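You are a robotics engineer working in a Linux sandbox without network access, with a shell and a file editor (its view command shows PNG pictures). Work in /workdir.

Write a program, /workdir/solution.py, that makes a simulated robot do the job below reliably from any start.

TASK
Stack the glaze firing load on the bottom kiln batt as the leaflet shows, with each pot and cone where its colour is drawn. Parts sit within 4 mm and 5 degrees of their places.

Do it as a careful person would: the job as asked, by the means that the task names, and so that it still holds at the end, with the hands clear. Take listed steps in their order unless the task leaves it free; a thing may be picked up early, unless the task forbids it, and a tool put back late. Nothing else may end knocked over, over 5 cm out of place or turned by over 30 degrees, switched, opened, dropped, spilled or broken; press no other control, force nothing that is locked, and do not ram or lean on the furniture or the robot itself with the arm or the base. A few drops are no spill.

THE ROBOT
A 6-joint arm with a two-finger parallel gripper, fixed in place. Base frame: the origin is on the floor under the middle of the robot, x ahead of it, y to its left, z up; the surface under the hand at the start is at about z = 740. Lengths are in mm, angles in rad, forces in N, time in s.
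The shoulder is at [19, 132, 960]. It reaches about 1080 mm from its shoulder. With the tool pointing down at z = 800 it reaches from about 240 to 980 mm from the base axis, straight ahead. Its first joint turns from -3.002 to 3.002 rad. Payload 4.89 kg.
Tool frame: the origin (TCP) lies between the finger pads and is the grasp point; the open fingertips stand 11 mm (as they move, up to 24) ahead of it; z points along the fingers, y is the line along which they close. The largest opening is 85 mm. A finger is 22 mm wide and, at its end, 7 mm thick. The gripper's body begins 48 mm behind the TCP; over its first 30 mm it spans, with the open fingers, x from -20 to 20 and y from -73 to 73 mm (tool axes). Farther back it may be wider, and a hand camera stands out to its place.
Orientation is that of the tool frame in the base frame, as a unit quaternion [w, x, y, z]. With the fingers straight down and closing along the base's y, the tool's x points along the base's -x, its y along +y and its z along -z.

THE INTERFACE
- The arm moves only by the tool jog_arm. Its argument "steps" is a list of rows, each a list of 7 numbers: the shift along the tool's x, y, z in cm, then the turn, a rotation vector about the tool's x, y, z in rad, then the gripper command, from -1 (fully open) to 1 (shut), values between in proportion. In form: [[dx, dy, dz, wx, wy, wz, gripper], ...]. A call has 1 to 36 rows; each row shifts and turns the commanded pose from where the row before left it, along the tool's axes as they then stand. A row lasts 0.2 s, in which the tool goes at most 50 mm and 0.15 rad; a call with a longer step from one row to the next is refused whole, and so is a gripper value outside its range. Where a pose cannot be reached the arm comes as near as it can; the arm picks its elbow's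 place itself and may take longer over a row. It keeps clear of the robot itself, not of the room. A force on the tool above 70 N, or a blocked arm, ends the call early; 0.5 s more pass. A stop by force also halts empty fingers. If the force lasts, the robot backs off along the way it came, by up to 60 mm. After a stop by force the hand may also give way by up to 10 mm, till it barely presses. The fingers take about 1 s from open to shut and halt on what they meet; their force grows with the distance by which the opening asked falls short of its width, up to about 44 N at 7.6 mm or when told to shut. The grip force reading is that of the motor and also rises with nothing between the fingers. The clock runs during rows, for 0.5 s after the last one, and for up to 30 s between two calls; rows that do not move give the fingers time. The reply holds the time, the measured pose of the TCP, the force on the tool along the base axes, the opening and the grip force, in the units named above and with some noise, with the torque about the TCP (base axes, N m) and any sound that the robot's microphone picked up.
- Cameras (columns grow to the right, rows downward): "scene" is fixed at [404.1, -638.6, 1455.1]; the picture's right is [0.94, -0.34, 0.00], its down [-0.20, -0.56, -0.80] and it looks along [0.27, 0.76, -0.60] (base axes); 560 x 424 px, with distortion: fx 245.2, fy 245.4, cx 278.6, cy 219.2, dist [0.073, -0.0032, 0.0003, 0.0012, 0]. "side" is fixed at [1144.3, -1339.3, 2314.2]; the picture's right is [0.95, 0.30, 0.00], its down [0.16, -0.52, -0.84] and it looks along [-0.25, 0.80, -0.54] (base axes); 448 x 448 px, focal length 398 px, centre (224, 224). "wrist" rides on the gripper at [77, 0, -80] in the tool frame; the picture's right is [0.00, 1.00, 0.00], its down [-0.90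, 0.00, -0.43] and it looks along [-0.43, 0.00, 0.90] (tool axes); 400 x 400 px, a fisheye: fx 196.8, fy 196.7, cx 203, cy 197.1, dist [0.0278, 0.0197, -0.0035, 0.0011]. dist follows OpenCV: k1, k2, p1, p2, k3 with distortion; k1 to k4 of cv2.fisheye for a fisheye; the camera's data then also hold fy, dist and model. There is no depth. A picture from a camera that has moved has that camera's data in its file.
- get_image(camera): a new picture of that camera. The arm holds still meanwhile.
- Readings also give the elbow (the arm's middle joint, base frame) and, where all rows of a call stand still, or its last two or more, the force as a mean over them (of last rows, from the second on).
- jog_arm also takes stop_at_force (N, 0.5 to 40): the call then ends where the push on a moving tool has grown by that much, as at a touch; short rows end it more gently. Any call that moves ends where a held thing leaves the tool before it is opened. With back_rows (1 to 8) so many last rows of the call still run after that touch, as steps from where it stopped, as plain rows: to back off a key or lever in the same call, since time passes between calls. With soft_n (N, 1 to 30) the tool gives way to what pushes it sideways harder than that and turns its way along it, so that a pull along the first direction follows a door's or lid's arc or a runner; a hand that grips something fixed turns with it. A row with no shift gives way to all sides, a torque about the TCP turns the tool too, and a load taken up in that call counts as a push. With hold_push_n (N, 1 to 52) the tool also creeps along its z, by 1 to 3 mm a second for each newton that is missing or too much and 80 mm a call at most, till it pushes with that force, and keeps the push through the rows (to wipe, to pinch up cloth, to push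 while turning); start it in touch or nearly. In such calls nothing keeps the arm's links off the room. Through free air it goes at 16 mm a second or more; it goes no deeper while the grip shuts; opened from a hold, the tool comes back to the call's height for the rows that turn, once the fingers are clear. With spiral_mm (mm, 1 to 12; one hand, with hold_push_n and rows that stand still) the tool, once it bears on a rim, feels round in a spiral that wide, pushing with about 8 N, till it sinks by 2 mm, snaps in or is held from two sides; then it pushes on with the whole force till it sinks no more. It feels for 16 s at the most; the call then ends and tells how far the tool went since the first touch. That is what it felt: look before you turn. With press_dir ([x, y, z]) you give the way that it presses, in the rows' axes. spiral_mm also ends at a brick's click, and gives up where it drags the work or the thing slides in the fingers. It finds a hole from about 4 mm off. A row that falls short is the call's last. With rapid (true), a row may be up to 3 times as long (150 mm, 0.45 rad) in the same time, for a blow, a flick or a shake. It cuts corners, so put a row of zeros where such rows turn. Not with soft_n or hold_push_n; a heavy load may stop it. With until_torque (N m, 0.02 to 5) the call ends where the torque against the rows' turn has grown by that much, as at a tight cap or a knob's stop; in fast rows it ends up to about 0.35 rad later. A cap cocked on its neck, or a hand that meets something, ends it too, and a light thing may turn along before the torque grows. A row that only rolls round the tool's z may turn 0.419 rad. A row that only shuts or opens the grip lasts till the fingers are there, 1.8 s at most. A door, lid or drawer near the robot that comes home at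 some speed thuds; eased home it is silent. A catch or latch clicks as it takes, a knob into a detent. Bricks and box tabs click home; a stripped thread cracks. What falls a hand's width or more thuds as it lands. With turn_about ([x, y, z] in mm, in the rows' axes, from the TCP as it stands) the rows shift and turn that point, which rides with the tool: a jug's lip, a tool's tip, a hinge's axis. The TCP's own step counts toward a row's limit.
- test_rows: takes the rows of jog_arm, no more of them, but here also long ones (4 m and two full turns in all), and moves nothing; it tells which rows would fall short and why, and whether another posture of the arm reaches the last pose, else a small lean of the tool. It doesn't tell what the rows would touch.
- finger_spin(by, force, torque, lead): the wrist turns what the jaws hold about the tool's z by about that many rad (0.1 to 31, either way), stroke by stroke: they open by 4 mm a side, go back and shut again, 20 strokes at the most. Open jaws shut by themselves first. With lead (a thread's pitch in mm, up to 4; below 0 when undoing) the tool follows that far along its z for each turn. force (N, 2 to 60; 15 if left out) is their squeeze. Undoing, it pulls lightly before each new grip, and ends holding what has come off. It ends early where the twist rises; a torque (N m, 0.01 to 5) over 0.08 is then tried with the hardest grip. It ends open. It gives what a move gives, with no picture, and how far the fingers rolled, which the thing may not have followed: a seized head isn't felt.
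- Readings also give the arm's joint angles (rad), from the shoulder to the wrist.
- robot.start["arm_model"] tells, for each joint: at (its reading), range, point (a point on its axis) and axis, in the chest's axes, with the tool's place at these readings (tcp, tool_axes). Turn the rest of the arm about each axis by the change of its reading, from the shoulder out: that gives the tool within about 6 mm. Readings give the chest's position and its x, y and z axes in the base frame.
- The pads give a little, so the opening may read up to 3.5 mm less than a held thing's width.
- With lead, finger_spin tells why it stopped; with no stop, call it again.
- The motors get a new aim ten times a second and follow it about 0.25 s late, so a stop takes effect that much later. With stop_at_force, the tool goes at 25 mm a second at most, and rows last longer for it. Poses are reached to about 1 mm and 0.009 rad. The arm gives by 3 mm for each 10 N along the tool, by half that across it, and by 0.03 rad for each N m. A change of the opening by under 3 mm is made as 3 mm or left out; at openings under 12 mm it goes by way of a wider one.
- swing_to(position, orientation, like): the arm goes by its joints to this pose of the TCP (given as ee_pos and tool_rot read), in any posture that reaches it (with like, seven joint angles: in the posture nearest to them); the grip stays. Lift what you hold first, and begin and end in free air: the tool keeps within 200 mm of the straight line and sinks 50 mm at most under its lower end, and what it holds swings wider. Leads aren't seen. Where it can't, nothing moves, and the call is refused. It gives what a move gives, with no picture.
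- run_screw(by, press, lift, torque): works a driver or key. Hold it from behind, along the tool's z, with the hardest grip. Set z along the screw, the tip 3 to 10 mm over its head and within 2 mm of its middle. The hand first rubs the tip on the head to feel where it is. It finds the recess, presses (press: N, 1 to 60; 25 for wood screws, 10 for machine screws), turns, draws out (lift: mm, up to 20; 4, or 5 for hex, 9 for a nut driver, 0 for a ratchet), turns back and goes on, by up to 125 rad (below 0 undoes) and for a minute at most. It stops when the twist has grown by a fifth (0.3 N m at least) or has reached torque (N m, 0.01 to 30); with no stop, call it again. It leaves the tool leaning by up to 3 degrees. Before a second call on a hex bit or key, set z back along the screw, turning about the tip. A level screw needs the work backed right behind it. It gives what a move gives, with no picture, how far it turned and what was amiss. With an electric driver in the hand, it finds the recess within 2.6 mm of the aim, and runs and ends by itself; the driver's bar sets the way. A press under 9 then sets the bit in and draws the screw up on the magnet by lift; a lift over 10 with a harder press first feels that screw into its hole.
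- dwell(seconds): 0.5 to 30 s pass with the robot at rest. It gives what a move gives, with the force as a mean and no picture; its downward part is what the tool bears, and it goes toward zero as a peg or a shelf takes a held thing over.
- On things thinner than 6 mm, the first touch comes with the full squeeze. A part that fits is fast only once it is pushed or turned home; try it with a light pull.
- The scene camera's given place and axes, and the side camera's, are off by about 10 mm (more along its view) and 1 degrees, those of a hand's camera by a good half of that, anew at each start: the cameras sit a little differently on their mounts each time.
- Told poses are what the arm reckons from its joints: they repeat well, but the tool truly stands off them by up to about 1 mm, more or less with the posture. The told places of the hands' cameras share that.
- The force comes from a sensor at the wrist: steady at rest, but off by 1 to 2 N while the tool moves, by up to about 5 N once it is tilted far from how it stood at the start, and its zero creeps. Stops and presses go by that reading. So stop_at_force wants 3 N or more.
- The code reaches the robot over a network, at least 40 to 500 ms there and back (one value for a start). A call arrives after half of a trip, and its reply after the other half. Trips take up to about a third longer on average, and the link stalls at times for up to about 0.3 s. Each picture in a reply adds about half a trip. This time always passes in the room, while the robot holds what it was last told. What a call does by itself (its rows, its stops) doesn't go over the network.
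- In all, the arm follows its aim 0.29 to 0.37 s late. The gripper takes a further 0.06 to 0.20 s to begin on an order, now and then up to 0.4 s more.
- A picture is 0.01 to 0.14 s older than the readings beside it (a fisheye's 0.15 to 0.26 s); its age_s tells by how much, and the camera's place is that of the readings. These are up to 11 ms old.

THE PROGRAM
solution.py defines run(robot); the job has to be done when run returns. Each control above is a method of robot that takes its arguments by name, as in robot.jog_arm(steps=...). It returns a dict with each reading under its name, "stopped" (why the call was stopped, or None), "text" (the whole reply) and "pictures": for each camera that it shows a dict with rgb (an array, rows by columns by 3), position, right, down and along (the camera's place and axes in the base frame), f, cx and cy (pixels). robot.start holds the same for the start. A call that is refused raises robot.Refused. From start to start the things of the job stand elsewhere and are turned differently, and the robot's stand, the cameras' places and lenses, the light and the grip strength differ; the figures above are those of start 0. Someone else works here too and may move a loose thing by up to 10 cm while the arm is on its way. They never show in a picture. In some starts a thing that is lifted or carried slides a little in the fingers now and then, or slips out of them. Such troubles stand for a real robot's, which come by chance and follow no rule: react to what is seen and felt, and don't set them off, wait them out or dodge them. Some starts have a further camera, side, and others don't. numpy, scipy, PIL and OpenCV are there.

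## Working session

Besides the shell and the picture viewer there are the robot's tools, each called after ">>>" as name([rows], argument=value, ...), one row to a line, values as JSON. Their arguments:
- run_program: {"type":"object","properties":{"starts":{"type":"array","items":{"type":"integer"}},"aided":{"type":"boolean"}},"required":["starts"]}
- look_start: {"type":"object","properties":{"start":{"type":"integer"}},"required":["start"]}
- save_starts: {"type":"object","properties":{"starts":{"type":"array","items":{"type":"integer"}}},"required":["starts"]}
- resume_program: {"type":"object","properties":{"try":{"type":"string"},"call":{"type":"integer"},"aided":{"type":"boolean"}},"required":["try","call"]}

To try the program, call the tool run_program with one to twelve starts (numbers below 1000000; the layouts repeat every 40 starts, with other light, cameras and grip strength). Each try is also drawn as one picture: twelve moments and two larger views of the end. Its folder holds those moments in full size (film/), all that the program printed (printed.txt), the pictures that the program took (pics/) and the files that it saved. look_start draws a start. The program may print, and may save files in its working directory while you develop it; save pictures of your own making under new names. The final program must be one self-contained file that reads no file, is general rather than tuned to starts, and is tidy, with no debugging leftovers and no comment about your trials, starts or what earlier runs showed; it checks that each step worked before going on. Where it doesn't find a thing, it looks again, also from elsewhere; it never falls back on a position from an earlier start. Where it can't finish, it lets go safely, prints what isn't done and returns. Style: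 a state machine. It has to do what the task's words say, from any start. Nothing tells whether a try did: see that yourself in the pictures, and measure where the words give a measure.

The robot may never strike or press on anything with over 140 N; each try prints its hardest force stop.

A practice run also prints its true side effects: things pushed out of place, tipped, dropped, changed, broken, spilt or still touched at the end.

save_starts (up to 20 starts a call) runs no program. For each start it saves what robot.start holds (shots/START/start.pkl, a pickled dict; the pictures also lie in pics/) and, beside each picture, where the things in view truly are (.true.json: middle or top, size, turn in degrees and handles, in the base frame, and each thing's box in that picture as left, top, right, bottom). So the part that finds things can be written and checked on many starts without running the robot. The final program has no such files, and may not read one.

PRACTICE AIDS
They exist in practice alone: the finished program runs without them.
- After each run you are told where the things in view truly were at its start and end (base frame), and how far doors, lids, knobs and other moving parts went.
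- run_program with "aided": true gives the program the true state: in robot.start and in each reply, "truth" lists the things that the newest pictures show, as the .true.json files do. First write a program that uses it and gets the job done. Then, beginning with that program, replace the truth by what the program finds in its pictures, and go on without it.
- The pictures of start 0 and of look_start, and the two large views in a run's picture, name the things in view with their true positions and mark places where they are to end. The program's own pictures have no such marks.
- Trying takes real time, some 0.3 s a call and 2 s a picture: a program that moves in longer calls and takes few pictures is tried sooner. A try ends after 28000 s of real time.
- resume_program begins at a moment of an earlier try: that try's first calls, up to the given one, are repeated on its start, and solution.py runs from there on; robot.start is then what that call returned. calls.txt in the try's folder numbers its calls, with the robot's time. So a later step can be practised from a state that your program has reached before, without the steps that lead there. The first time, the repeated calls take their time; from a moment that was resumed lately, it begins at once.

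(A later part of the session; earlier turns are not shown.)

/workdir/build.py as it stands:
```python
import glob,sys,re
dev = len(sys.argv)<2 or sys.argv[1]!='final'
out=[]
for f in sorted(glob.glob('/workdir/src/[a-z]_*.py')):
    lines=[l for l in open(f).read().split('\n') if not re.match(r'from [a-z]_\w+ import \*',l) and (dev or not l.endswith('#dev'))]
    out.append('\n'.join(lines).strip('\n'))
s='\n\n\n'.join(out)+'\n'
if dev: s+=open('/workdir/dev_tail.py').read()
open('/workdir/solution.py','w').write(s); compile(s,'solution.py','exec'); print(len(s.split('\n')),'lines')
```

```bash
cd /workdir && cat src/j_bench.py && cat src/i_arm.py
```

```text
from i_arm import *
# ---------------------------------------------------------------- what is known of the bench

KIT = ([(BATTS, "white", 1), (SHELVES, "white", 1)] + [(POTS, colour, 1) for colour in POT_COLOURS]
       + [(HOLDERS, "terracotta", 1), (SETTERS, "white", 3), (PROPS, "white", 3)]
       + [(CONES, colour, 1) for colour in ("red", "white", "grey")])
SHELF_STEP, DONE, GIVEN_UP = 5, 9, -1
STANDING = np.array([8, 8, 0.02, 1e-4, 1e-4, 0.2])
STEADY = np.array([1.0, 1.0, 0.02, 1e-4, 1e-4, 0.006])
UNTURNED = np.array([8, 8, 0.02, 1e-4, 1e-4, 0.008])
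NEARLY = np.array([8, 8, 0.5, 0.02, 0.02, 0.2])
HOLDER_SHIFT, CLOSE_SHIFT, MOST_SHIFT, TURN_PER_SHIFT = 1.0, 2.0, 3.3, np.radians(1.3)


class Place:
    """Where a part of the load belongs, on the base that bears it; it sinks so far into or over that."""

    def __init__(self, step, kind, colour, base, spot, height, sinks=0.0):
        self.step, self.kind, self.colour, self.base = step, kind, colour, base
        self.offset, self.sinks = flat_pose(*spot, height), sinks
        self.part, self.seat, self.tries = None, None, 0

    def __str__(self):
        spot = self.offset.p[:2].tolist()
        return f"step {self.step}: {self.colour} {self.kind.name} at {spot} on the {self.base.name}"

    @property
    def tolerance(self):
        """How far off its part may be seen; the more often it was set, the more is put down to the seeing."""
        return min((HOLDER_SHIFT if self.kind is HOLDERS else CLOSE_SHIFT) + 0.4 * self.tries, MOST_SHIFT)

    def takes(self, part):
        return part.kind is self.kind and part.colour == self.colour

    def rests_on(self, other):
        return self.base is other.kind or (self.kind is POTS and other.kind is SETTERS and self.base is BATTS
                                           and np.allclose(self.offset.p[:2], other.offset.p[:2]))


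def places_for(pots, cones):
    """The leaflet's steps, given the colours that it shows."""
    return ([Place(2, SETTERS, "white", BATTS, spot, BATT_THICK) for spot in SETTER_SPOTS]
            + [Place(3, POTS, colour, BATTS, spot, BATT_THICK + SETTER_FLOOR, 6)
               for colour, spot in zip(pots, SETTER_SPOTS)]
            + [Place(4, PROPS, "white", BATTS, spot, BATT_THICK, 9) for spot in STUD_SPOTS]
            + [Place(SHELF_STEP, SHELVES, "white", BATTS, (0, 0), BATT_THICK + PROP_HEIGHT, 7.5)]
            + [Place(6, POTS, colour, SHELVES, spot, SHELF_THICK) for colour, spot in zip(pots[3:], SHELF_POT_SPOTS)]
            + [Place(7, HOLDERS, "terracotta", SHELVES, HOLDER_SPOT, SHELF_THICK)]
            + [Place(8, CONES, colour, HOLDERS, spot, HOLDER_FLOOR, 12) for colour, spot in zip(cones, CONE_SPOTS)])


def stood_at(kind, pose, goal):
    """The pose at the goal that a part of this kind gets to with the least turning."""
    upright = Pose(rot(unit(np.cross(pose.R[:, 2], goal.R[:, 2])) * angle_between(pose.R[:, 2], goal.R[:, 2])) @ pose.R)
    turn = (goal.inv() @ upright).yaw
    return goal @ flat_pose(0, 0, 0, turn if kind.period == ROUND else turn - wrap(turn, kind.period))


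def sits_at(part, goal, tolerance):
    """Whether a part and its hollows are at their goal. Holes, studs and spigots place it better than it is seen."""
    proper, spots = stood_at(part.kind, part.pose, goal), [(0, 0, 0), *HOLLOWS.get(part.shape, (None, []))[1]]
    shift = np.linalg.norm(part.pose.to_world(spots) - proper.to_world(spots), axis=1).max()
    shift /= 2.25 if part.kind in (CONES, PROPS, SHELVES) else 1
    return max(shift, apart(part.pose, proper)[1] / TURN_PER_SHIFT) < tolerance


def stands_near(part, goal):
    """Whether a part can be slid to its goal. Props would lean and jam, by themselves or under the shelf."""
    shift, turn = apart(part.pose, stood_at(part.kind, part.pose, goal))
    slides = part.give is STANDING and part.kind not in (PROPS, SHELVES)
    return slides and abs(part.pose.p[2] - goal.p[2]) < 2 and shift < 15 and turn < 0.3


def standing_give(part):
    return STANDING if part.give is STANDING else NEARLY


class Bench:
    """The things found so far, and the places of the load."""

    def __init__(self, plates, leaflet):
        self.parts, self.leaflet, self.boards, self.fixtures, self.places = list(plates), leaflet, [], [], []
        self.area, self.empty_spots = flat_pose(*leaflet.pose.p[:2], 0, leaflet.pose.yaw), []
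        self.fence = Body(FENCE, self.area.shifted(TABLE_Z * UP))

    # ---- what is where

    def only(self, kind):
        for part in self.parts:
            if part.kind is kind:
                return part
        raise Trouble(f"the {kind.name} is lost from sight")

    def plates(self):
        return [part for part in self.parts if part.kind in (BATTS, SHELVES)]

    def things(self, but=None):
        """What may stand in the way of a look."""
        return [body for body in [self.leaflet, *self.parts] if body is not but]

    def obstacles(self, but=None):
        return [*self.things(but), *self.boards, *self.fixtures, self.fence]

    def within(self, point):
        """Whether a point lies on this job's stretch of the bench."""
        x, y, _ = self.area.to_local(point)
        return abs(x) < 620 and -560 < y < 280 and LEAST_REACH < reach_of(point) < MOST_REACH

    def place_of(self, part):
        return next((place for place in self.places if place.part is part), None)

    def loose(self):
        return [part for part in self.parts if part.kind is not BATTS and not part.held and not self.place_of(part)]

    def shelved(self):
        return any(place.part for place in self.places if place.kind is SHELVES)

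    def open_places(self):
        """The empty places of the first step that isn't done."""
        empty = [place for place in self.places if not place.part]
        return [place for place in empty if place.step == empty[0].step]

    def lacking(self):
        counts = [(kind, colour, count - sum(part.kind is kind and part.colour == colour for part in self.parts))
                  for kind, colour, count in KIT]
        return [entry for entry in counts if entry[2] > 0]

    def goal(self, place):
        """Where a place lies. The shelf goes by where the props stand; its load makes up most of the shelf's error."""
        base = self.only(place.base)
        props = [other.seat.p - other.offset.p for other in self.places if other.kind is PROPS and other.part]
        if place.kind is SHELVES and props:
            return base.pose @ place.offset.shifted(np.mean(props, axis=0) * LEVEL_PART)
        below = self.place_of(base) if place.base is SHELVES else None
        if below:
            error = (below.offset @ place.offset).p - (below.seat @ place.offset).p
            return base.pose @ place.offset.shifted(0.8 * error * LEVEL_PART)
        return base.pose @ place.offset

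    def floors(self, point, margin):
        """The heights that a loose part within a margin of a point may stand at."""
        plates = [plate for plate in self.plates() if plate.beside(point) < margin]
        covered = any(slab.beside(point) < -margin for slab in plates + self.boards)
        boarded = len(self.boards) < 2 or any(board.beside(point) < margin for board in self.boards)
        return [TABLE_Z] * (not covered) + [BOARD_Z] * boarded + [plate.top for plate in plates]

    def blockers(self, part, goal):
        """The loose parts that lie on a part or take up the room at its goal."""
        others = [(other, other.pose.to_world(other.shape.skin)) for other in self.loose()
                  if other is not part and not (rides_on(other, part) and stands_near(part, goal))]
        column = [Body(part.shape, goal.shifted(rise * UP)) for rise in (30, 0, -25, -50)]
        return [other for other, skin in others
                if (other.bottom > part.bottom + 2 and part.gap(skin).min() < 1.5)
                or any(body.gap(skin).min() < 2 for body in column)]

    # ---- keeping the record

    def fill(self, place, part):
        goal = self.goal(place)
        part.pose = part.pose @ flat_pose(0, 0, 0, goal.yaw - stood_at(part.kind, part.pose, goal).yaw)
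        place.part, place.seat = part, self.only(place.base).pose.inv() @ part.pose

    def vacate(self, place):
        """The place's part, and all that it bears, count as loose again."""
        place.part = None
        for other in self.places:
            if other.part and other.rests_on(place):
                self.vacate(other)

    def shift(self, part, pose):
        """Note a part's new pose; what it bears goes along."""
        for other in self.loose():
            if rides_on(other, part):
                other.pose = pose @ part.pose.inv() @ other.pose
        part.pose = pose
        for place in self.places:
            if place.part and place.base is part.kind:
                self.shift(place.part, pose @ place.seat)

    def forget(self, part):
        """The part's whereabouts are no longer known."""
        for place in self.places:
            if place.part is part or (place.part and place.base is part.kind):
                self.vacate(place)
        self.parts.remove(part)

    def add_rack(self):
        """The rack shows by the row of cones that it holds."""
        feet = np.array([part.pose.p for part in self.loose() if part.kind is CONES and part.pose.tilt < 0.2])
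        if len(feet) == 3:
            _, spreads, directions = np.linalg.svd(feet[:, :2] - feet[:, :2].mean(0))
            if spreads[1] < 5:
                yaw = np.arctan2(*directions[0, ::-1])
                self.fixtures.append(Body(RACK, flat_pose(*feet.mean(0)[:2], BOARD_Z, yaw)))

    # ---- bringing the record up to date with new views

    def track(self, base, views):
        """Fit a part that bears others anew. Returns whether it is still about where it was."""
        seen = settle(base.copy(give=STANDING if base.kind is HOLDERS else STEADY), views, self.things(base))
        note("track", base.kind.name, base.pose.inv() @ seen.pose, seen.support, seen.seen)  #dev
        if seen.seen > (40 if base.kind is HOLDERS else 120) and seen.support > 0.33:
            self.shift(base, seen.pose)
        return seen.seen <= 40 or seen.support > 0.33

    def review(self, views):
        """Fit the top plate and its load anew; what is off its place counts as loose. Returns whether all showed."""
        plain, shelved = True, self.shelved()
        plate = self.only(SHELVES if shelved else BATTS)
        if not self.track(plate, views):
            self.forget(plate)
            return False
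        for place in self.places:
            if place.part and not (shelved and place.step <= SHELF_STEP):
                part, goal = place.part, self.goal(place)
                seen = settle(part.copy(give=STANDING), views, self.things(part))
                note("review", place, goal.inv() @ seen.pose, seen.support, seen.seen)  #dev
                tolerance = max(place.tolerance, CLOSE_SHIFT) + 0.3
                if seen.seen > 60 and seen.support > 0.28 and sits_at(seen, goal, tolerance):
                    self.shift(part, seen.pose)
                    self.fill(place, part)
                elif seen.seen > 60:
                    self.shift(part, seen.pose if seen.support > SURE else part.pose)
                    self.vacate(place)
                    plain &= seen.support > SURE
        return plain

    def recheck(self, views, point, radius):
        """Fit the loose parts round a point anew. Those that don't show plainly are forgotten and returned."""
        doubtful = []
        for part in self.loose():
            near, others = nearest_views(views, part.centre, 4, self.things()), self.things(part)
            if near and np.linalg.norm((part.centre - point)[:2]) < radius:
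                seen, unmoved = polish(part.copy(give=LOOSE), near, others), refine(part, near, others)
                note("recheck", part.colour, part.kind.name, seen.pose, seen.score, seen.seen, unmoved.score)  #dev
                if part.give is STANDING and unmoved.score > max(0.7 * seen.score, 1.3 * self.needed(part)):
                    self.shift(part, unmoved.pose)
                elif seen.seen > 50:
                    self.forget(part)
                    seen.views, seen.lead = near, 1.7 if part.give is STANDING else 1.0
                    sure = self.best_of([seen], 1) if seen.score > SURE else []
                    self.parts += sure
                    doubtful += [] if sure else [seen]
        return doubtful

    def grounded(self, part):
        """A found part, slid along the line of sight onto its floor should that fit. None if it rests on nothing."""
        part.pose = right_way_round(part, part.views, self.things())
        resting = part.bottom < BOARD_Z + 6 or min(Room(self.obstacles()).gaps(part)) < 6
        options = [part.copy()] if resting and part.bottom > TABLE_Z - 6 else []
        sight = sum(unit(view.place.p - part.centre) for view in part.views)
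        for rest, floor in product(part.kind.rests, self.floors(part.centre, 15) + self.seats(part)):
            pose = rest.like(part.pose, floor)
            rise = pose.to_world(part.shape.middle)[2] - part.centre[2]
            if abs(pose.tilt - part.pose.tilt) < 0.25 and abs(rise) < 9:
                start = part.copy(pose.shifted(rise / sight[2] * sight * LEVEL_PART), STANDING)
                options.append(refine(start, part.views, self.things()))
        doubt = 0.7 if part.kind is CONES else 0.85
        return max(options, key=lambda one: one.score * (1 if one.give is STANDING else doubt), default=None)

    def seats(self, part):
        """The heights of the seats for this sort of part that lie close to it."""
        bases = {other.kind for other in self.parts}
        goals = [self.goal(place).p for place in self.places if place.kind is part.kind and place.base in bases]
        on_battens = [SHELF_REST_Z] * (part.kind is SHELVES)
        return [goal[2] for goal in goals if np.linalg.norm((goal - part.pose.p)[:2]) < 5] + on_battens

    def needed(self, part):
        """The score by which a part counts as found; it is higher near a spot where one was sought in vain."""
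        return FOUND * 1.5 ** sum(np.linalg.norm(part.centre - spot) < 100 for spot in self.empty_spots)

    def best_of(self, candidates, count):
        """The surest candidates that rest on something and have their space to themselves."""
        chosen = []
        for part in sorted(candidates, key=lambda one: -one.rank):
            needed = self.needed(part)
            if len(chosen) < count and part.score > needed and part.seen > 50 and self.within(part.centre) and not any(
                    overlap(part, other) for other in self.things() + chosen):
                part = self.grounded(part)
                if part and part.score > 0.85 * needed:
                    chosen.append(part)
                    note("found", part.colour, part.kind.name, part.pose, part.score, part.seen, part.give is STANDING)  #dev
        return chosen

    def search(self, volume, kind, colour, count, doubtful):
        """Up to count parts of a kind and colour: by their colour and, for small white ones, by their outline."""
        known, floors = self.things(), self.floors(volume.frame.p, volume.xs[-1]) + [SHELF_REST_Z] * (kind is SHELVES)
        guesses = volume.guesses(kind, colour, known, floors, count + 2)
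        candidates = fit_guesses(guesses, kind, colour, volume.views, known)
        candidates += [part for part in doubtful if part.kind is kind and part.colour == colour]
        found = self.best_of(candidates, count)
        unsure = sum(part.score > 0.9 * SURE for part in found) < count
        if unsure and colour == "white" and kind not in (BATTS, SHELVES):
            tiles = [Pose(tile.R, [*tile.p[:2], floor])
                     for tile in volume.tiles(colour, [body for body in known if body not in self.plates()])
                     for floor in self.floors(tile.p, TILE / 2)]
            guesses = outline_guesses(volume.views, tiles, kind, known, count + 4)
            candidates += fit_guesses(guesses, kind, colour, volume.views, known)
            note("outline", kind.name, len(tiles), *[(round(s, 2), p[0]) for s, p in guesses[:4]])  #dev
            found = self.best_of(candidates, count)
        note("candidates", colour, kind.name, *[(p.pose, p.support, p.match) for p in candidates if p.score > 0.18])  #dev
        return found

    def scan(self, views, frame, size):
        """Check the loose parts on a stretch of the bench, and search it for those that are lacking."""
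        doubtful = self.recheck(views, frame.p, max(size) / 2)
        heights = np.arange(TABLE_Z + 5.5, max(self.floors(frame.p, max(size) / 2)) + 63, 9)
        volume = Volume(views, frame, size, 4, heights)
        for kind, colour, count in self.lacking():
            cones, found = [part for part in self.loose() if part.kind is CONES], []
            if kind is CONES and cones and max(size) > 600:
                around = Volume(views, flat_pose(*cones[0].centre[:2], 0), (280, 280), 4, heights)
                found = self.search(around, kind, colour, count, doubtful)
            self.parts += found or self.search(volume, kind, colour, count, doubtful)

    # ---- room to put a part aside

    def free_spots(self, part):
        """Level spots on the boards or beside them with room for a part and the hand, the best first."""
        room, spots = Room(self.things(part) + self.fixtures), []
        for x, y in product(range(-480, 481, 20), range(-380, -59, 20)):
            point = self.area.to_world((x, y, 0))
            edge = min((board.beside(point) for board in self.boards), default=np.inf)
            point[2] = BOARD_Z if edge < 0 else TABLE_Z
            clearance, reach = room.tree.query(point + 15 * UP)[0], reach_of(point)
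            ours = edge < (100 if x < 330 else 0) and not any(plate.beside(point) < 0 for plate in self.plates())
            if ours and part.shape.radius < min(abs(edge), clearance - 12) and 550 < reach < 880:
                spots.append((abs(reach - 720) / 5 - min(clearance, 110.0) + 30 * (edge > 0), point))
        chosen = []
        for _, point in sorted(spots, key=cost_of):
            if all(np.linalg.norm(point - other) > 70 for other in chosen):
                chosen.append(point)
        return chosen[:3]

    def resting_poses(self, part):
        """Ways to put a part aside: upright, or on its side with its top towards the robot; the shelf on its battens."""
        if part.kind is SHELVES:
            return [self.fixtures[0].pose @ flat_pose(0, 0, 0, turn) for turn in BOTH_WAYS]
        upright, lying = [], []
        for point in self.free_spots(part):
            out = azimuth_of(point)
            upright += [flat_pose(*point, out + turn) for turn in np.arange(0, part.kind.period + 0.01, 0.53)]
            if part.kind in (POTS, PROPS, CONES, HOLDERS) and part.pose.tilt > 0.7:
                rest = part.kind.rests[1]
                for turn in (0.0, 0.9, -0.9):
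                    lying.append(rest.pose(out + np.pi + turn - np.arctan2(rest.R[1, 2], rest.R[0, 2])).shifted(point))
        return upright + lying
from h_plan import *
# ---------------------------------------------------------------- driving the robot


class Trouble(Exception):
    """A move or a check did not work out."""


class Arm:
    """The robot's controls, in terms of tool poses and openings."""

    def __init__(self, robot):
        self.robot, self.opening = robot, 85.0
        self.read(robot.start)
        self.camera = Camera(robot.start["pictures"]["wrist"], self.tool)

    def read(self, reply):
        self.tool = Pose(rotation_of(reply["tool_rot"]), reply["ee_pos"])
        self.joints = np.delete(reply["joint angles"], 2)
        self.width, self.stopped = float(reply["width"]), reply.get("stopped")
        self.leant = "leant on" in reply.get("text", "")
        self.force, self.grip_force = np.array(reply["ft_force"], float), float(reply["finger_force"])  #dev

    def jog(self, poses, still=0, **options):
        """Go through the poses, one a row. Returns why the arm stopped early, or None."""
        poses, command = [*poses, *[poses[-1]] * still], float(np.clip(1 - 2 * self.opening / 85, -1, 1))
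        for first in range(0, len(poses), 36):
            chunk = [self.tool, *poses[first:first + 36]]
            rows = [[*(a.to_local(b.p) / 10).tolist(), *rotvec(a.R.T @ b.R).tolist(), command]
                    for a, b in zip(chunk, chunk[1:])]
            try:
                self.read(self.robot.jog_arm(steps=rows, **options))
            except self.robot.Refused as refusal:
                raise Trouble(f"a move was refused ({refusal})") from refusal
            if self.stopped:
                break
        return self.stopped

    def follow(self, path, pace=1.0, still=3):
        """Run along a path, speeding up and slowing down gently."""
        path = [self.tool, *path]
        rows = np.cumsum([0] + [max(np.divide(apart(a, b), (43 * pace, 0.135 * pace))) + 1e-6
                                for a, b in zip(path, path[1:])])
        count = int(rows[-1]) + 3
        speeds = np.minimum(np.minimum(np.arange(count) + 1, count - np.arange(count)), 3)
        places = np.interp(np.cumsum(speeds) / speeds.sum() * rows[-1], rows, np.arange(len(path)))
        poses = [between(path[int(place)], path[min(int(place) + 1, len(path) - 1)], place % 1) for place in places]
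        if self.jog(poses, still):
            raise Trouble(self.stopped)
        if apart(self.tool, path[-1])[0] > 9:
            raise Trouble("the arm fell short of a pose")

    def line(self, goal, pace=0.6, still=3):
        self.follow(straight(self.tool, goal), pace, still)

    def feel(self, waypoints, force, slow=0.0):
        """Go through waypoints, the last stretch slowly, till the tool meets something. Returns whether it did."""
        poses, end = [], waypoints[-1]
        for a, b in zip([self.tool, *waypoints], waypoints):
            count = int(max(np.divide(apart(a, b), (1.2, 0.01)))) + 1
            poses += [between(a, b, (index + 1) / count) for index in range(count)]
        return bool(self.jog([pose for index, pose in enumerate(poses)
                              if index % 4 == 3 or apart(pose, end)[0] <= slow + 1e-6], stop_at_force=force))

    def set_opening(self, opening):
        if opening != self.opening:
            self.opening = opening
            self.jog([self.tool], 1)

    def look(self):
        picture = self.robot.get_image(camera="wrist")["pictures"]["wrist"]
        self.camera.note(picture, self.tool)
        return View(picture, self.camera, self.width)
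```

```bash
cd /workdir && cat src/c_parts.py && cat t_fall.py t_pd.py inject.py dev.py t_end.py
```

```text
from b_shape import *
# ---------------------------------------------------------------- the parts
# Each part's frame lies in the middle of its underside; y points to the back of the drawings.

BOARD_Z = TABLE_Z + 9.0
BATT_THICK, SHELF_THICK, HOLDER_THICK = 12.0, 8.0, 16.0
PROP_HEIGHT, SETTER_FLOOR, HOLDER_FLOOR, CONE_SIDE = 65.5, 5.0, 4.0, 15.76
SETTER_SPOTS = [(-60.0, 32.0), (0.0, -36.0), (60.0, 32.0)]
STUD_SPOTS = [(0.0, 58.0), (-88.0, -58.0), (88.0, -58.0)]
SHELF_POT_SPOTS = [(-66.0, 36.0), (66.0, 36.0)]
FINGER_HOLES = [(-27.0, 0.0), (27.0, 0.0)]
HOLDER_SPOT = (0.0, -48.0)
CONE_SPOTS = [(-36.0, 0.0), (0.0, 0.0), (36.0, 0.0)]

BOARD = Shape([box(-124, 124, -159, 159, 0, BOARD_Z - TABLE_Z)], spacing=10.0)
BATTENS = Shape([box(x - 5, x + 5, -70, 70, -20, 0) for x in (-70, 70)], spacing=4.0)
RACK = Shape([box(-76, 76, -14, 14, 0, 11)], spacing=4.0)
BATT = Shape([box(-110, 110, -80, 80, 0, BATT_THICK)],
             [(ring(30.75, BATT_THICK, spot, 48), PRINT, FLAT) for spot in SETTER_SPOTS], 5.0)
SHELF = Shape([box(-105, 105, -75, 75, 0, SHELF_THICK)],
              [(ring(20.75, SHELF_THICK, spot), PRINT, FLAT) for spot in SHELF_POT_SPOTS]
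              + [(rectangle(-55.7, 55.7, -65.7, -30.3, SHELF_THICK), PRINT, FLAT)]
              + [(ring(15.5, SHELF_THICK, spot), CREASE, FLAT) for spot in FINGER_HOLES]
              + [(ring(6.5, SHELF_THICK, spot, 20), CREASE, FLAT) for spot in STUD_SPOTS], 4.0)
SETTER = Shape([turned((25.4, 0), (25.6, 10.8))],
               [(ring(21.4, 10.3), CREASE, NEAR_SIDE), (ring(19.55, 6.8), PRINT, INNER_WALL)])
POT = Shape([turned((15.4, 0), (21.5, 35.5)), turned((23, 34), (23, 43.3))], [(ring(20, 44.2), CREASE, FLAT)])
STEM = Shape([turned((13, 0), (13, PROP_HEIGHT))])
SPIGOT = Shape([turned((5.5, PROP_HEIGHT - 1), (5.4, 70.5), (3.8, 73), count=18)])
PROP = Shape(STEM.pieces + SPIGOT.pieces, [(ring(7, 0, count=18), CREASE, FLAT)])
HOLDER = Shape([box(-52, 52, -14, 14, 0, HOLDER_THICK)],
               [(ring(9.7, HOLDER_THICK, spot, 24), CREASE, FLAT) for spot in CONE_SPOTS])
CONE = Shape([turned((9.1, 0), (9.1, 26), (3.8, 58), count=3, phase=-np.pi / 2)], spacing=2.0)

# For the parts that bear others in hollows: what goes in, and where it stands.
HOLLOWS = {HOLDER: (CONE, [(*spot, HOLDER_FLOOR) for spot in CONE_SPOTS]), SETTER: (POT, [(0, 0, SETTER_FLOOR)])}

# The leaflet's frame lies in the middle of its lower edge, with y up the page and z out of it.
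LEAFLET_SLOPE = np.radians(60.0)
LEAFLET = Shape([box(-210, 210, 0, 302, -2, 0),
                 [(x, y, z) for x in (-208, 208) for y, z in ((3, -3), (200, -3), (72, -130))],
                 [(x, y, z) for x in (-210, 210) for y, z in ((0, -3), (2, -2), (97, -170), (99, -169))]],
                [(rectangle(x0, x1, y0, y1, 0), PRINT, FLAT) for x0, x1, y0, y1 in (
                    (-201, 201, 8.3, 270.5), (-201, 201, 95.5, 183.5), (-100.5, 100.5, 95.5, 270.5),
                    (0, 201, 8.3, 270.5))], 8.0)

# To the leaflet's right, this job's stretch of the bench ends and another's things stand. The arm keeps out of there.
FENCE = Shape([box(580, 700, -130, 380, 0, 265)], spacing=12.0)


class Rest:
    """A way for a part to lie.

    The headings differ in bulk and are searched for; the turns, added to them, only show in the edges.
    """

    def __init__(self, shape, turn, headings, turns):
        self.R, self.middle = rot(turn), shape.middle
        self.lift = -(shape.corners @ self.R[2]).min()
        self.headings, self.turns = headings, turns

    def pose(self, yaw, floor=0.0):
        """The part's pose with its middle over the origin."""
        R = rot_z(yaw) @ self.R
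        return Pose(R, [*(-R @ self.middle)[:2], floor + self.lift])

    def like(self, pose, floor):
        """The pose of this sort that is most like the given one."""
        axis = 0 if abs(self.R[2, 2]) > 0.9 else 2
        yaw = np.arctan2(*pose.R[1::-1, axis]) - np.arctan2(*self.R[1::-1, axis])
        return self.pose(yaw, floor).shifted(pose.to_world(self.middle) * LEVEL_PART)


class Kind:
    """A sort of part: its shape, the ways it may lie (the proper one first) and its symmetry about z."""

    def __init__(self, name, shape, period, rests):
        self.name, self.shape, self.period = name, shape, period
        self.rests = [Rest(shape, *rest) for rest in rests]


ONE_WAY, BOTH_WAYS, HALF_TURN, FULL_TURN = [0.0], [0.0, np.pi], np.arange(12) * np.pi / 12, np.arange(36) * np.pi / 18
UPRIGHT, ON_SIDE, OVERTURNED, ROUND = (0, 0, 0), (np.pi / 2, 0, 0), (np.pi, 0, 0), 0.0
BOARDS = Kind("board", BOARD, np.pi, [(UPRIGHT, FULL_TURN[:18], ONE_WAY)])
BATTS = Kind("batt", BATT, 2 * np.pi, [(UPRIGHT, FULL_TURN[:18], BOTH_WAYS)])
SHELVES = Kind("shelf", SHELF, 2 * np.pi, [(UPRIGHT, FULL_TURN[:18], BOTH_WAYS)])
SETTERS = Kind("setter", SETTER, ROUND, [(UPRIGHT, ONE_WAY, ONE_WAY), (OVERTURNED, ONE_WAY, ONE_WAY)])
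POTS = Kind("pot", POT, ROUND, [(UPRIGHT, ONE_WAY, ONE_WAY), ((1.35, 0, 0), ONE_WAY, FULL_TURN[::6]),
                                (OVERTURNED, ONE_WAY, ONE_WAY)])
PROPS = Kind("prop", PROP, ROUND, [(UPRIGHT, ONE_WAY, ONE_WAY), (ON_SIDE, HALF_TURN, BOTH_WAYS)])
HOLDERS = Kind("holder", HOLDER, np.pi, [(UPRIGHT, HALF_TURN, ONE_WAY), (ON_SIDE, HALF_TURN, BOTH_WAYS),
                                         (OVERTURNED, HALF_TURN, ONE_WAY)])
CONES = Kind("cone", CONE, 2 * np.pi / 3, [(UPRIGHT, ONE_WAY, HALF_TURN[:8:2]),
                                           ((-np.pi / 2, 0, 0), HALF_TURN, BOTH_WAYS)])
"""Drop the part that is about to be moved somewhere near its way; is there a plan?"""
from dev import *
import k_job, builtins
from k_job import Job
kind=KINDS[sys.argv[1]]; seed=int(sys.argv[2]); n=int(sys.argv[3]); rng=np.random.default_rng(seed)
runs=sorted(os.path.basename(r) for p in ('019','020','021','023') for r in glob.glob(f'runs/{p}_*') if os.path.exists(r+'/states.pkl'))
def case(rng):
    while True:
        r=runs[rng.integers(len(runs))]
        S=pickle.load(open(f'runs/{r}/states.pkl','rb'))
        c=[s[0] for s in S if s[1]=='PICK' and any(p[5] and p[0]==kind.name for p in s[2]['parts'])]
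        if c: break
    call=c[rng.integers(len(c))]; rundata.cache_clear()
    import dev; dev.rundata=lambda name,S=S,st=ST:(st,None,S)
    B=bench_at(r,call,'PICK'); p=B.mine
    pl=next((q for q in B.open_places() if q.takes(p)),None)
    if pl is None: return case(rng)
    for _ in range(200):
        t=0 if rng.random()<.5 else rng.random()
        xy=(p.pose.p*(1-t)+B.goal(pl).p*t+rng.normal(0,{'prop':60,'pot':45}.get(kind.name,25),3))*LEVEL_PART
        rest=kind.rests[0 if kind in(SETTERS,HOLDERS) or (kind is POTS and rng.random()<.3) else 1]
        for floor in sorted(B.floors(xy,0))[::-1][:1]:
            pose=rest.pose(rng.uniform(0,6.28),floor).shifted(xy)
            g=Room([o for o in B.obstacles(p) if o.shape is not FENCE]).gaps(Body(kind.shape,pose.shifted(1.5*UP)))
            if min(g)>0.5 and B.area.to_local(xy)[1]>-520:
                p.pose,p.give=pose,STANDING; return r,call,B,p
    return case(rng)
ST=rundata(runs[0])[0]
for i in range(n):
    r,call,B,p=case(np.random.default_rng([seed,i])); t=time.time()
    if len(sys.argv)>4 and str(i) not in sys.argv[4:]: continue
    if os.environ.get('DRAW'):
        im=np.full((500,500,3),255,np.uint8)
        for b in sorted(B.obstacles(),key=lambda b:b.top):
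            for piece in b.shape.pieces:
                q=(B.area.to_local(b.pose.to_world(piece))-B.area.to_local(p.centre))[:,:2]*[1,-1]+250
                h=cv2.convexHull(q.round().astype(np.int32)); g=int(np.clip(230-(b.top-740)*1.3,60,255))
                cv2.fillConvexPoly(im,h,(0,0,255) if b is p else (g,g,g) if b not in B.loose() else (g,200,g)); cv2.polylines(im,[h],True,(0,0,0))
        d=B.area.R.T@unit((ARM_FOOT-p.centre)*LEVEL_PART); cv2.arrowedLine(im,(450,50),(int(450+40*d[0]),int(50-40*d[1])),(255,0,0),2)
        cv2.putText(im,f'{kind.name} {i}',(5,20),0,.7,(255,0,0),2); cv2.imwrite(f'v/fall_{kind.name}_{seed}_{i}.png',im); continue
    J=Job.__new__(Job); J.bench,J.shunned=B,[]
    pairs=[(q,p) for q in B.open_places() if q.takes(p)]
    m=J.direct_move(pairs) or J.move_aside(p,pairs[0][0])
    what='NONE' if m is None else 'direct' if m.place else 'drag' if isinstance(m.grip,Hook) else 'rough' if m.grip.rough else 'aside'
    a=B.area.inv()@p.pose
    print(i,what,r,call,'area',F(a.to_world(kind.shape.middle),0),'axis',F(np.degrees(np.arctan2(a.R[1,2],a.R[0,2])),0),'tilt',F(np.degrees(a.tilt),0),'reach',round(reach_of(p.centre)),'gaps',F(Room(B.obstacles(p)).gaps(Body(kind.shape,p.pose.shifted(2*UP))),0),'%.0fs'%(time.time()-t),*([F(B.area.R.T@(m.goal.p-p.pose.p),0),F(np.degrees(m.tool.tilt),0),'then',round(hardness(p.copy(m.goal),Room(B.obstacles(p))),1)] if what=='drag' else []),flush=True)
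from dev import *
for a in sys.argv[1:]:
    name,call=a.split('@'); B=bench_at(name,int(call),'CHOOSE'); H=B.only(HOLDERS); obs=B.obstacles(H); t0=time.time()
    c,hook,tool,goal=plan_drag(H,obs)
    print(a,F(H.pose.p),round(c,1),hook and (F(hook.spot),F(joints_for(tool),2),'arm',round(Room(obs).arm_gap(joints_for(tool)),1),F(Room(obs).gaps(Body(hand_shape(0),tool))),F(goal.p),round(np.degrees(goal.yaw))),round(time.time()-t0))

_carry = Job.carry; _PLAN = None
def _dropping(job):
    global _PLAN
    if _PLAN is None:
        rng = np.random.RandomState(int(job.arm.robot.start["pictures"]["wrist"]["rgb"].astype(int).sum()) % 2**31)
        _PLAN = {k: [rng.randint(n), rng.uniform(30, 70)] for k, n, p in INJECT if rng.rand() < p}; _print("inject", _PLAN)
    name = job.move.part.kind.name
    if name in _PLAN and job.move.place:
        _PLAN[name][0] -= 1
        if _PLAN[name][0] < 0:
            h = _PLAN.pop(name)[1]; arm = job.arm; o = arm.opening; note("INJECT", name, h)
            arm.line(job.move.tool.shifted(h * UP)); arm.set_opening(job.move.grip.width + 8); arm.jog([arm.tool], 3); arm.set_opening(o)
    return _carry(job)
Job.carry = _dropping
import sys,pickle,glob,os,time; sys.path.insert(0,'/workdir/src')
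import importlib
for f in sorted(glob.glob('/workdir/src/[a-j]_*.py')):
    globals().update(vars(importlib.import_module(os.path.basename(f)[:-3])))
np.set_printoptions(suppress=True,linewidth=200)
def load(path):
    L=pickle.load(open(path+'/log.pkl','rb'))
    s=L[0]['state']; cam=Camera(L[0]['pictures']['wrist'],Pose(rotation_of(s['tool_rot']),s['ee_pos']))
    V=[];T={}
    for l in L:
        v=View(l['pictures']['wrist'],cam,l['state']['width']); v.tag=l.get('tag'); v.truth=l.get('truth',[]); V.append(v)
        for t in l.get('truth',[]): T[(t['name'],tuple(t['centre']))]=t
    return cam,V,list(T.values())
def named(T,n): return [t for t in T if n in t['name']]
def tpose(t): return flat_pose(*t['centre'][:2],t['foot_top_z'][0],np.radians(t['yaw']))
def overlay(v,bodies,zoom=3,centre=None,half=None,others=()):
    im=cv2.resize(v.rgb.astype(np.uint8)[:,:,::-1],None,fx=zoom,fy=zoom,interpolation=cv2.INTER_CUBIC).copy()
    m=cv2.resize(v.clear.astype(np.float32),None,fx=zoom,fy=zoom); cs,_=cv2.findContours((m>.5).astype(np.uint8),cv2.RETR_LIST,cv2.CHAIN_APPROX_NONE); cv2.drawContours(im,cs,-1,(255,255,0),1)
    for b in bodies:
        _,px,_,k=visible_contour(b,v,[o for o in [*bodies,*others] if o is not b])
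        for p,kk in zip((px+.5)*zoom-.5,k): cv2.circle(im,tuple((p*16).round().astype(int)),12,[(0,0,255),(255,0,255),(0,200,0)][kk],-1,cv2.LINE_AA,4)
    if centre is not None:
        c=((v.pixels(np.asarray(centre,float))+.5)*zoom).astype(int); h=int(half*zoom)
        im=cv2.copyMakeBorder(im,2000,2000,2000,2000,cv2.BORDER_CONSTANT)[c[1]-h+2000:c[1]+h+2000,c[0]-h+2000:c[0]+h+2000]
    return im
def sheet(ims,n,name='v/a.png'):
    ims=list(ims)
    while len(ims)%n: ims.append(np.zeros_like(ims[0]))
    cv2.imwrite(name,np.vstack([np.hstack(ims[i:i+n]) for i in range(0,len(ims),n)]))
RUNS=sorted(glob.glob('/workdir/runs/007_*'))+sorted(glob.glob('/workdir/runs/006_*'))
def calibrated(r):
    cam,V,T=load(r)
    b=Body(BATT,tpose(named(T,'batt')[0]),LEVEL); s=Body(SHELF,tpose(named(T,'shelf')[0]),LEVEL*[1,1,100,1,1,1])
    fit([b,s],V,(10,8,6,4,3,2,1.5,1.5),camera=cam); cam.calibrated=True
    for v in V: v.forget()
    return cam,V,T,b,s

def setup(r):
    cam,V,T=load(r); O=[v for v in V if v.tag=='over']
    P=find_plates(O,cam); cam.calibrated=True
    for v in V: v.forget()
    fit(P,V,(3,2,1.5,1.5),camera=cam)
    L=find_leaflet(O,P)
    return cam,V,T,P,L
def F(x,n=1): return np.round(np.asarray(x,float),n).tolist()
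KINDS={k.name:k for k in(BATTS,SHELVES,SETTERS,POTS,PROPS,HOLDERS,CONES)}
def dataset(name):
    r=glob.glob('/workdir/runs/'+name)[0]; st,L,*rest=pickle.load(open(r+'/log.pkl','rb'))
    D=pickle.load(open(r+'/set.pkl','rb')) if os.path.exists(r+'/set.pkl') else rest[1]
    cam=Camera(st['pictures']['wrist'],Pose(rotation_of(st['tool_rot']),st['ee_pos'])); cam.told_mount=Pose(*D['mount']); cam.correct(D['error']); cam.calibrated=True
    leaflet=Body(LEAFLET,Pose(*D['leaflet']),LEVEL,'white'); V=[]
    for k in D['looks']:
        o=L[k['call']-1][2]; v=View(o['pictures']['wrist'],cam,k['width']); v.call,v.state,v.truth=k['call'],k['state'],o.get('truth',[]); v.parts=[]; v.part=None; v.leaflet=leaflet
        for n,c,p,held,placed,mine in k['parts']:
            q=Part(KINDS[n],c,Pose(*p)); q.held,q.placed=held,placed; v.parts.append(q)
            if mine: v.part=q
        v.goal=k['goal'] and Pose(*k['goal']); V.append(v)
    return cam,V
def of(v,kind): return next(p for p in v.parts if p.kind is kind)
def rest(v,p): return [q for q in v.parts if q is not p]+[v.leaflet]
import builtins
def _f(x):
    if isinstance(x, Pose): return "<%.1f %.1f %.1f y%.0f t%.0f>" % (*x.p, np.degrees(x.yaw), np.degrees(x.tilt))
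    if isinstance(x, (float, np.floating)): return "%.2f" % x
    if isinstance(x, np.ndarray): return "[" + " ".join(_f(v) for v in x) + "]"
    if isinstance(x, (tuple, list)): return "(" + " ".join(_f(v) for v in x) + ")"
    return str(x)
builtins.note=lambda *a: os.environ.get('LOUD') and print(*map(_f,a),flush=True)
def truth_of(start):
    import json; T={}
    for f in glob.glob(f'/workdir/shots/{start%40}/pics/*.true.json'):
        J=json.load(open(f))
        for t in (J if isinstance(J,list) else J['things']): T[(t['name'],tuple(t['centre']))]=t
    return list(T.values())
def from_pics(name,first=0,last=10**9,widths=85):
    import json
    V=[];cam=None
    for f in sorted(glob.glob(f'/workdir/runs/{name}/pics/*_wrist.json')):
        J=json.load(open(f)); J['rgb']=cv2.imread(f[:-4]+'png')[:,:,::-1]; n=int(os.path.basename(f)[:3])
        if cam is None: cam=Camera(J,Pose(rotation_of([0,0,1,0]),np.array(J['position'])-rotation_of([0,0,1,0])@[77,0,-80]))
        elif first<=n<=last: V.append(View(J,cam,widths))
    return cam,V
from functools import lru_cache
@lru_cache(None)
def rundata(name):
    r='/workdir/runs/'+name; st,L,_=pickle.load(open(r+'/log.pkl','rb')); return st,L,pickle.load(open(r+'/states.pkl','rb'))
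def bench_at(name,call,state=None):
    st,L,S=rundata(name); c,n,D=[s for s in S if s[0]<=call and state in(None,s[1])][-1]
    B=Bench([],Body(LEAFLET,Pose(*D['leaflet']),LEVEL,'white')); B.places=places_for(['blue','yellow','teal','pink','green'],['red','white','grey']); B.mine=None
    B.boards=[Body(BOARD,Pose(*p),LEVEL,'board') for p in D['boards']]; B.fixtures=[Body(RACK if r else BATTENS,Pose(*p)) for r,p in D['fixtures']]
    for k,col,p,held,i,mine,standing in D['parts']:
        q=Part(KINDS[k],col,Pose(*p),STANDING if standing else LOOSE); q.held=held; B.parts.append(q)
        if i is not None: B.places[i].part=q
        if mine: B.mine=q
    for pl in B.places:
        if pl.part: pl.seat=B.only(pl.base).pose.inv()@pl.part.pose
    cam=Camera(st['pictures']['wrist'],Pose(rotation_of(st['tool_rot']),st['ee_pos'])); cam.told_mount=Pose(*D['mount']); cam.correct(D['error']); cam.calibrated=True; cam.cast=D['cast']
    B.cam,B.name,B.D=cam,name,D
    return B
def views_at(B,a,b):
    L=rundata(B.name)[1]; V=[]
    for i in range(a,b+1):
        if L[i-1][0]=='get_image':
            w=next(L[j][2]['width'] for j in range(i-2,-1,-1) if L[j][0]!='get_image'); v=View(L[i-1][2]['pictures']['wrist'],B.cam,w); v.call=i; v.truth=L[i-1][2].get('truth',[]); V.append(v)
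    return V
def true_at(name,call,what):
    return [(t['name'],t['centre'],t['yaw'],t['tilt']) for t in rundata(name)[1][call-1][2].get('truth',[]) if what in t['name']]
"""Errors of the finished load: from a run's aided log, or from 'truly, at the end' lines pasted into a file."""
import sys,pickle,re,numpy as np
def errors(T):
    b=[t for t in T if 'batt' in t[0]][0]; a=np.radians(b[2]); R=np.array([[np.cos(a),np.sin(a)],[-np.sin(a),np.cos(a)]])
    S=[(-60,32),(0,-36),(60,32)]
    W={'setter':(S,757),'prop':([(0,58),(-88,-58),(88,-58)],788),'blue':([S[0]],779),'yellow':([S[1]],779),'teal':([S[2]],779),'pink':([(-66,36)],848),'green':([(66,36)],848),
       'shelf':([(0,0)],822),'holder':([(0,-48)],834),'red':([(-36,-48)],860),'white':([(0,-48)],860),'grey':([(36,-48)],860)}
    out=[]
    for n,c,y,*r in T:
        k=next((k for k in W if k in n),None)
        if not k: continue
        p=R@(np.array(c[:2])-b[1][:2])
        if 'firing' in n: t=np.radians(y-b[2]); p=p+2.27*np.array([-np.sin(t),np.cos(t)])
        d=min(np.hypot(*(p-s)) for s in W[k][0]); per={'shelf':360,'holder':180}.get(k,120 if 'firing' in n else 0)
        turn=(y-b[2]+per/2)%per-per/2 if per else 0
        out.append((k,round(float(d),1),round(c[2]-W[k][1]),round(turn),r[0] if r else 0))
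    return out
def show(name,T):
    E=errors(T); print(name,len(E),'worst',max((e[1],e[0]) for e in E),'dz',max(abs(e[2]) for e in E),'turn',max((abs(e[3]),e[0]) for e in E),'tilt',max(e[4] for e in E))
for r in sys.argv[1:]:
    if r.endswith('.txt'):
        for l in open(r):
            if 'middle' in l: show(l.split()[0],[(n.strip(),list(map(float,c.split(','))),float(y)) for n,c,y in re.findall(r'([a-z ]+) middle \[([^\]]+)\], turned ([-\d.]+)',l.split(':')[-1])])
        continue
    st,L,*_=pickle.load(open(r+'/log.pkl','rb')); T={}
    for n,k,o in [l for l in L if l[0]=='get_image'][-6:]:
        for t in o.get('truth',[]): T[t['name'],tuple(t['centre'])]=(t['name'],t['centre'],t['yaw'],t['tilt'])
    show(r,list(T.values()))
```

```bash
cd /workdir && export OMP_NUM_THREADS=1 OPENBLAS_NUM_THREADS=1 && timeout 500 python t_pd.py 023_start1178@216; cat dev_tail.py; cat res.sh
```

```text
023_start1178@216 [437.4, 946.9, 749.0] 7.5 ([48.4, -0.0, 16.0], [1.07, 1.23, 0.79, 2.62, 1.49, -0.12], 'arm', 12.8, [16.7, 40.0, 16.0], [457.7, 912.4, 749.0], -140) 4

import pickle, time, os, traceback
_T0 = time.time(); _SN = []; _LOG = []
def _f(x):
    if isinstance(x, Pose):
        return "<%.1f %.1f %.1f y%.1f t%.1f>" % (*x.p, np.degrees(x.yaw), np.degrees(x.tilt))
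    if isinstance(x, (bool, np.bool_)): return str(bool(x))
    if isinstance(x, (float, np.floating)): return "%.2f" % x
    if isinstance(x, np.ndarray): return "[" + " ".join(_f(v) for v in x) + "]"
    if isinstance(x, (tuple, list)): return "(" + " ".join(_f(v) for v in x) + ")"
    return str(x)
_NOTES = []; _STATES = []
def _state(job):
    b, m, c = job.bench, job.move, job.arm.camera; P = lambda p: p and (p.R, p.p)
    return dict(parts=[(p.kind.name, p.colour, P(p.pose), p.held, next((i for i, q in enumerate(b.places) if q.part is p), None), bool(m and m.part is p), p.give is STANDING) for p in b.parts],
                leaflet=P(b.leaflet.pose), boards=[P(x.pose) for x in b.boards], fixtures=[(x.shape is RACK, P(x.pose)) for x in b.fixtures],
                mount=P(c.told_mount), error=c.error, cast=c.cast, move=m and dict(goal=P(m.goal), hold=P(m.hold), tool=P(m.tool), place=m.place and b.places.index(m.place)))
def note(*a):
    _NOTES.append("%3d %4.0f " % (len(_LOG), time.time() - _T0) + " ".join(_f(x) for x in a))
    if a[0] == "==" and JOB.bench: _STATES.append((len(_LOG), a[1], _state(JOB)))
    if os.environ.get("LOUD"): print(_NOTES[-1], flush=True)
def snap(view, bodies, others, zoom=2):
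    im = cv2.resize(view.rgb.astype(np.uint8)[:, :, ::-1], None, fx=zoom, fy=zoom, interpolation=cv2.INTER_CUBIC).copy()
    for b in bodies:
        _, px, _, k = visible_contour(b, view, in_the_way(others, b, view.place.p))
        for p, kk in zip((px + .5) * zoom - .5, k):
            cv2.circle(im, tuple((p * 16).round().astype(int)), 12, [(0, 0, 255), (255, 0, 255), (0, 200, 0)][kk], -1, cv2.LINE_AA, 4)
    _SN.append(("s%03d" % len(_LOG), cv2.imencode(".jpg", im, [1, 88])[1]))
class _Rec:
    def __init__(s, r): s.r, s.start, s.Refused = r, r.start, r.Refused
    def __getattr__(s, n):
        def f(**k):
            o = getattr(s.r, n)(**k); _LOG.append((n, k, o)); return o
        return f
_print = print
def print(*a, **k):
    _NOTES.append("%3d PRINT " % len(_LOG) + " ".join(map(str, a))); _print(*a)
def run(robot):
    global JOB
    try:
        JOB = Job(_Rec(robot)); JOB.run()
    except Exception as e:
        if type(e).__name__ == "Stop": raise
        print(traceback.format_exc()[-600:])
    finally:
        if not os.environ.get("LOUD"):
            open("notes.txt", "w").write("\n".join(_NOTES) + "\n")
            pickle.dump((robot.start, _LOG, _SN), open("log.pkl", "wb")); pickle.dump(_STATES, open("states.pkl", "wb"))
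            _print("calls", len(_LOG), "real", round(time.time() - _T0), "cpu", round(time.process_time()))
#!/bin/sh
# res.sh NAME CALL [extra file]: dev build that goes on from a saved state
cd /workdir && python build.py && echo "R_NAME, R_CALL = '$1', $2" >> solution.py && cat resume_tail.py >> solution.py && [ -n "$3" ] && cat $3 >> solution.py; true
```

```bash
cd /workdir && python build.py final && python lint.py | grep -v "method Job"; python build.py && cp -r src src_025
```

```text
2504 lines
1933 121 """Ways to put a part aside: upright, or on its side with its top towa
unused global run
undefined set()
2584 lines
```

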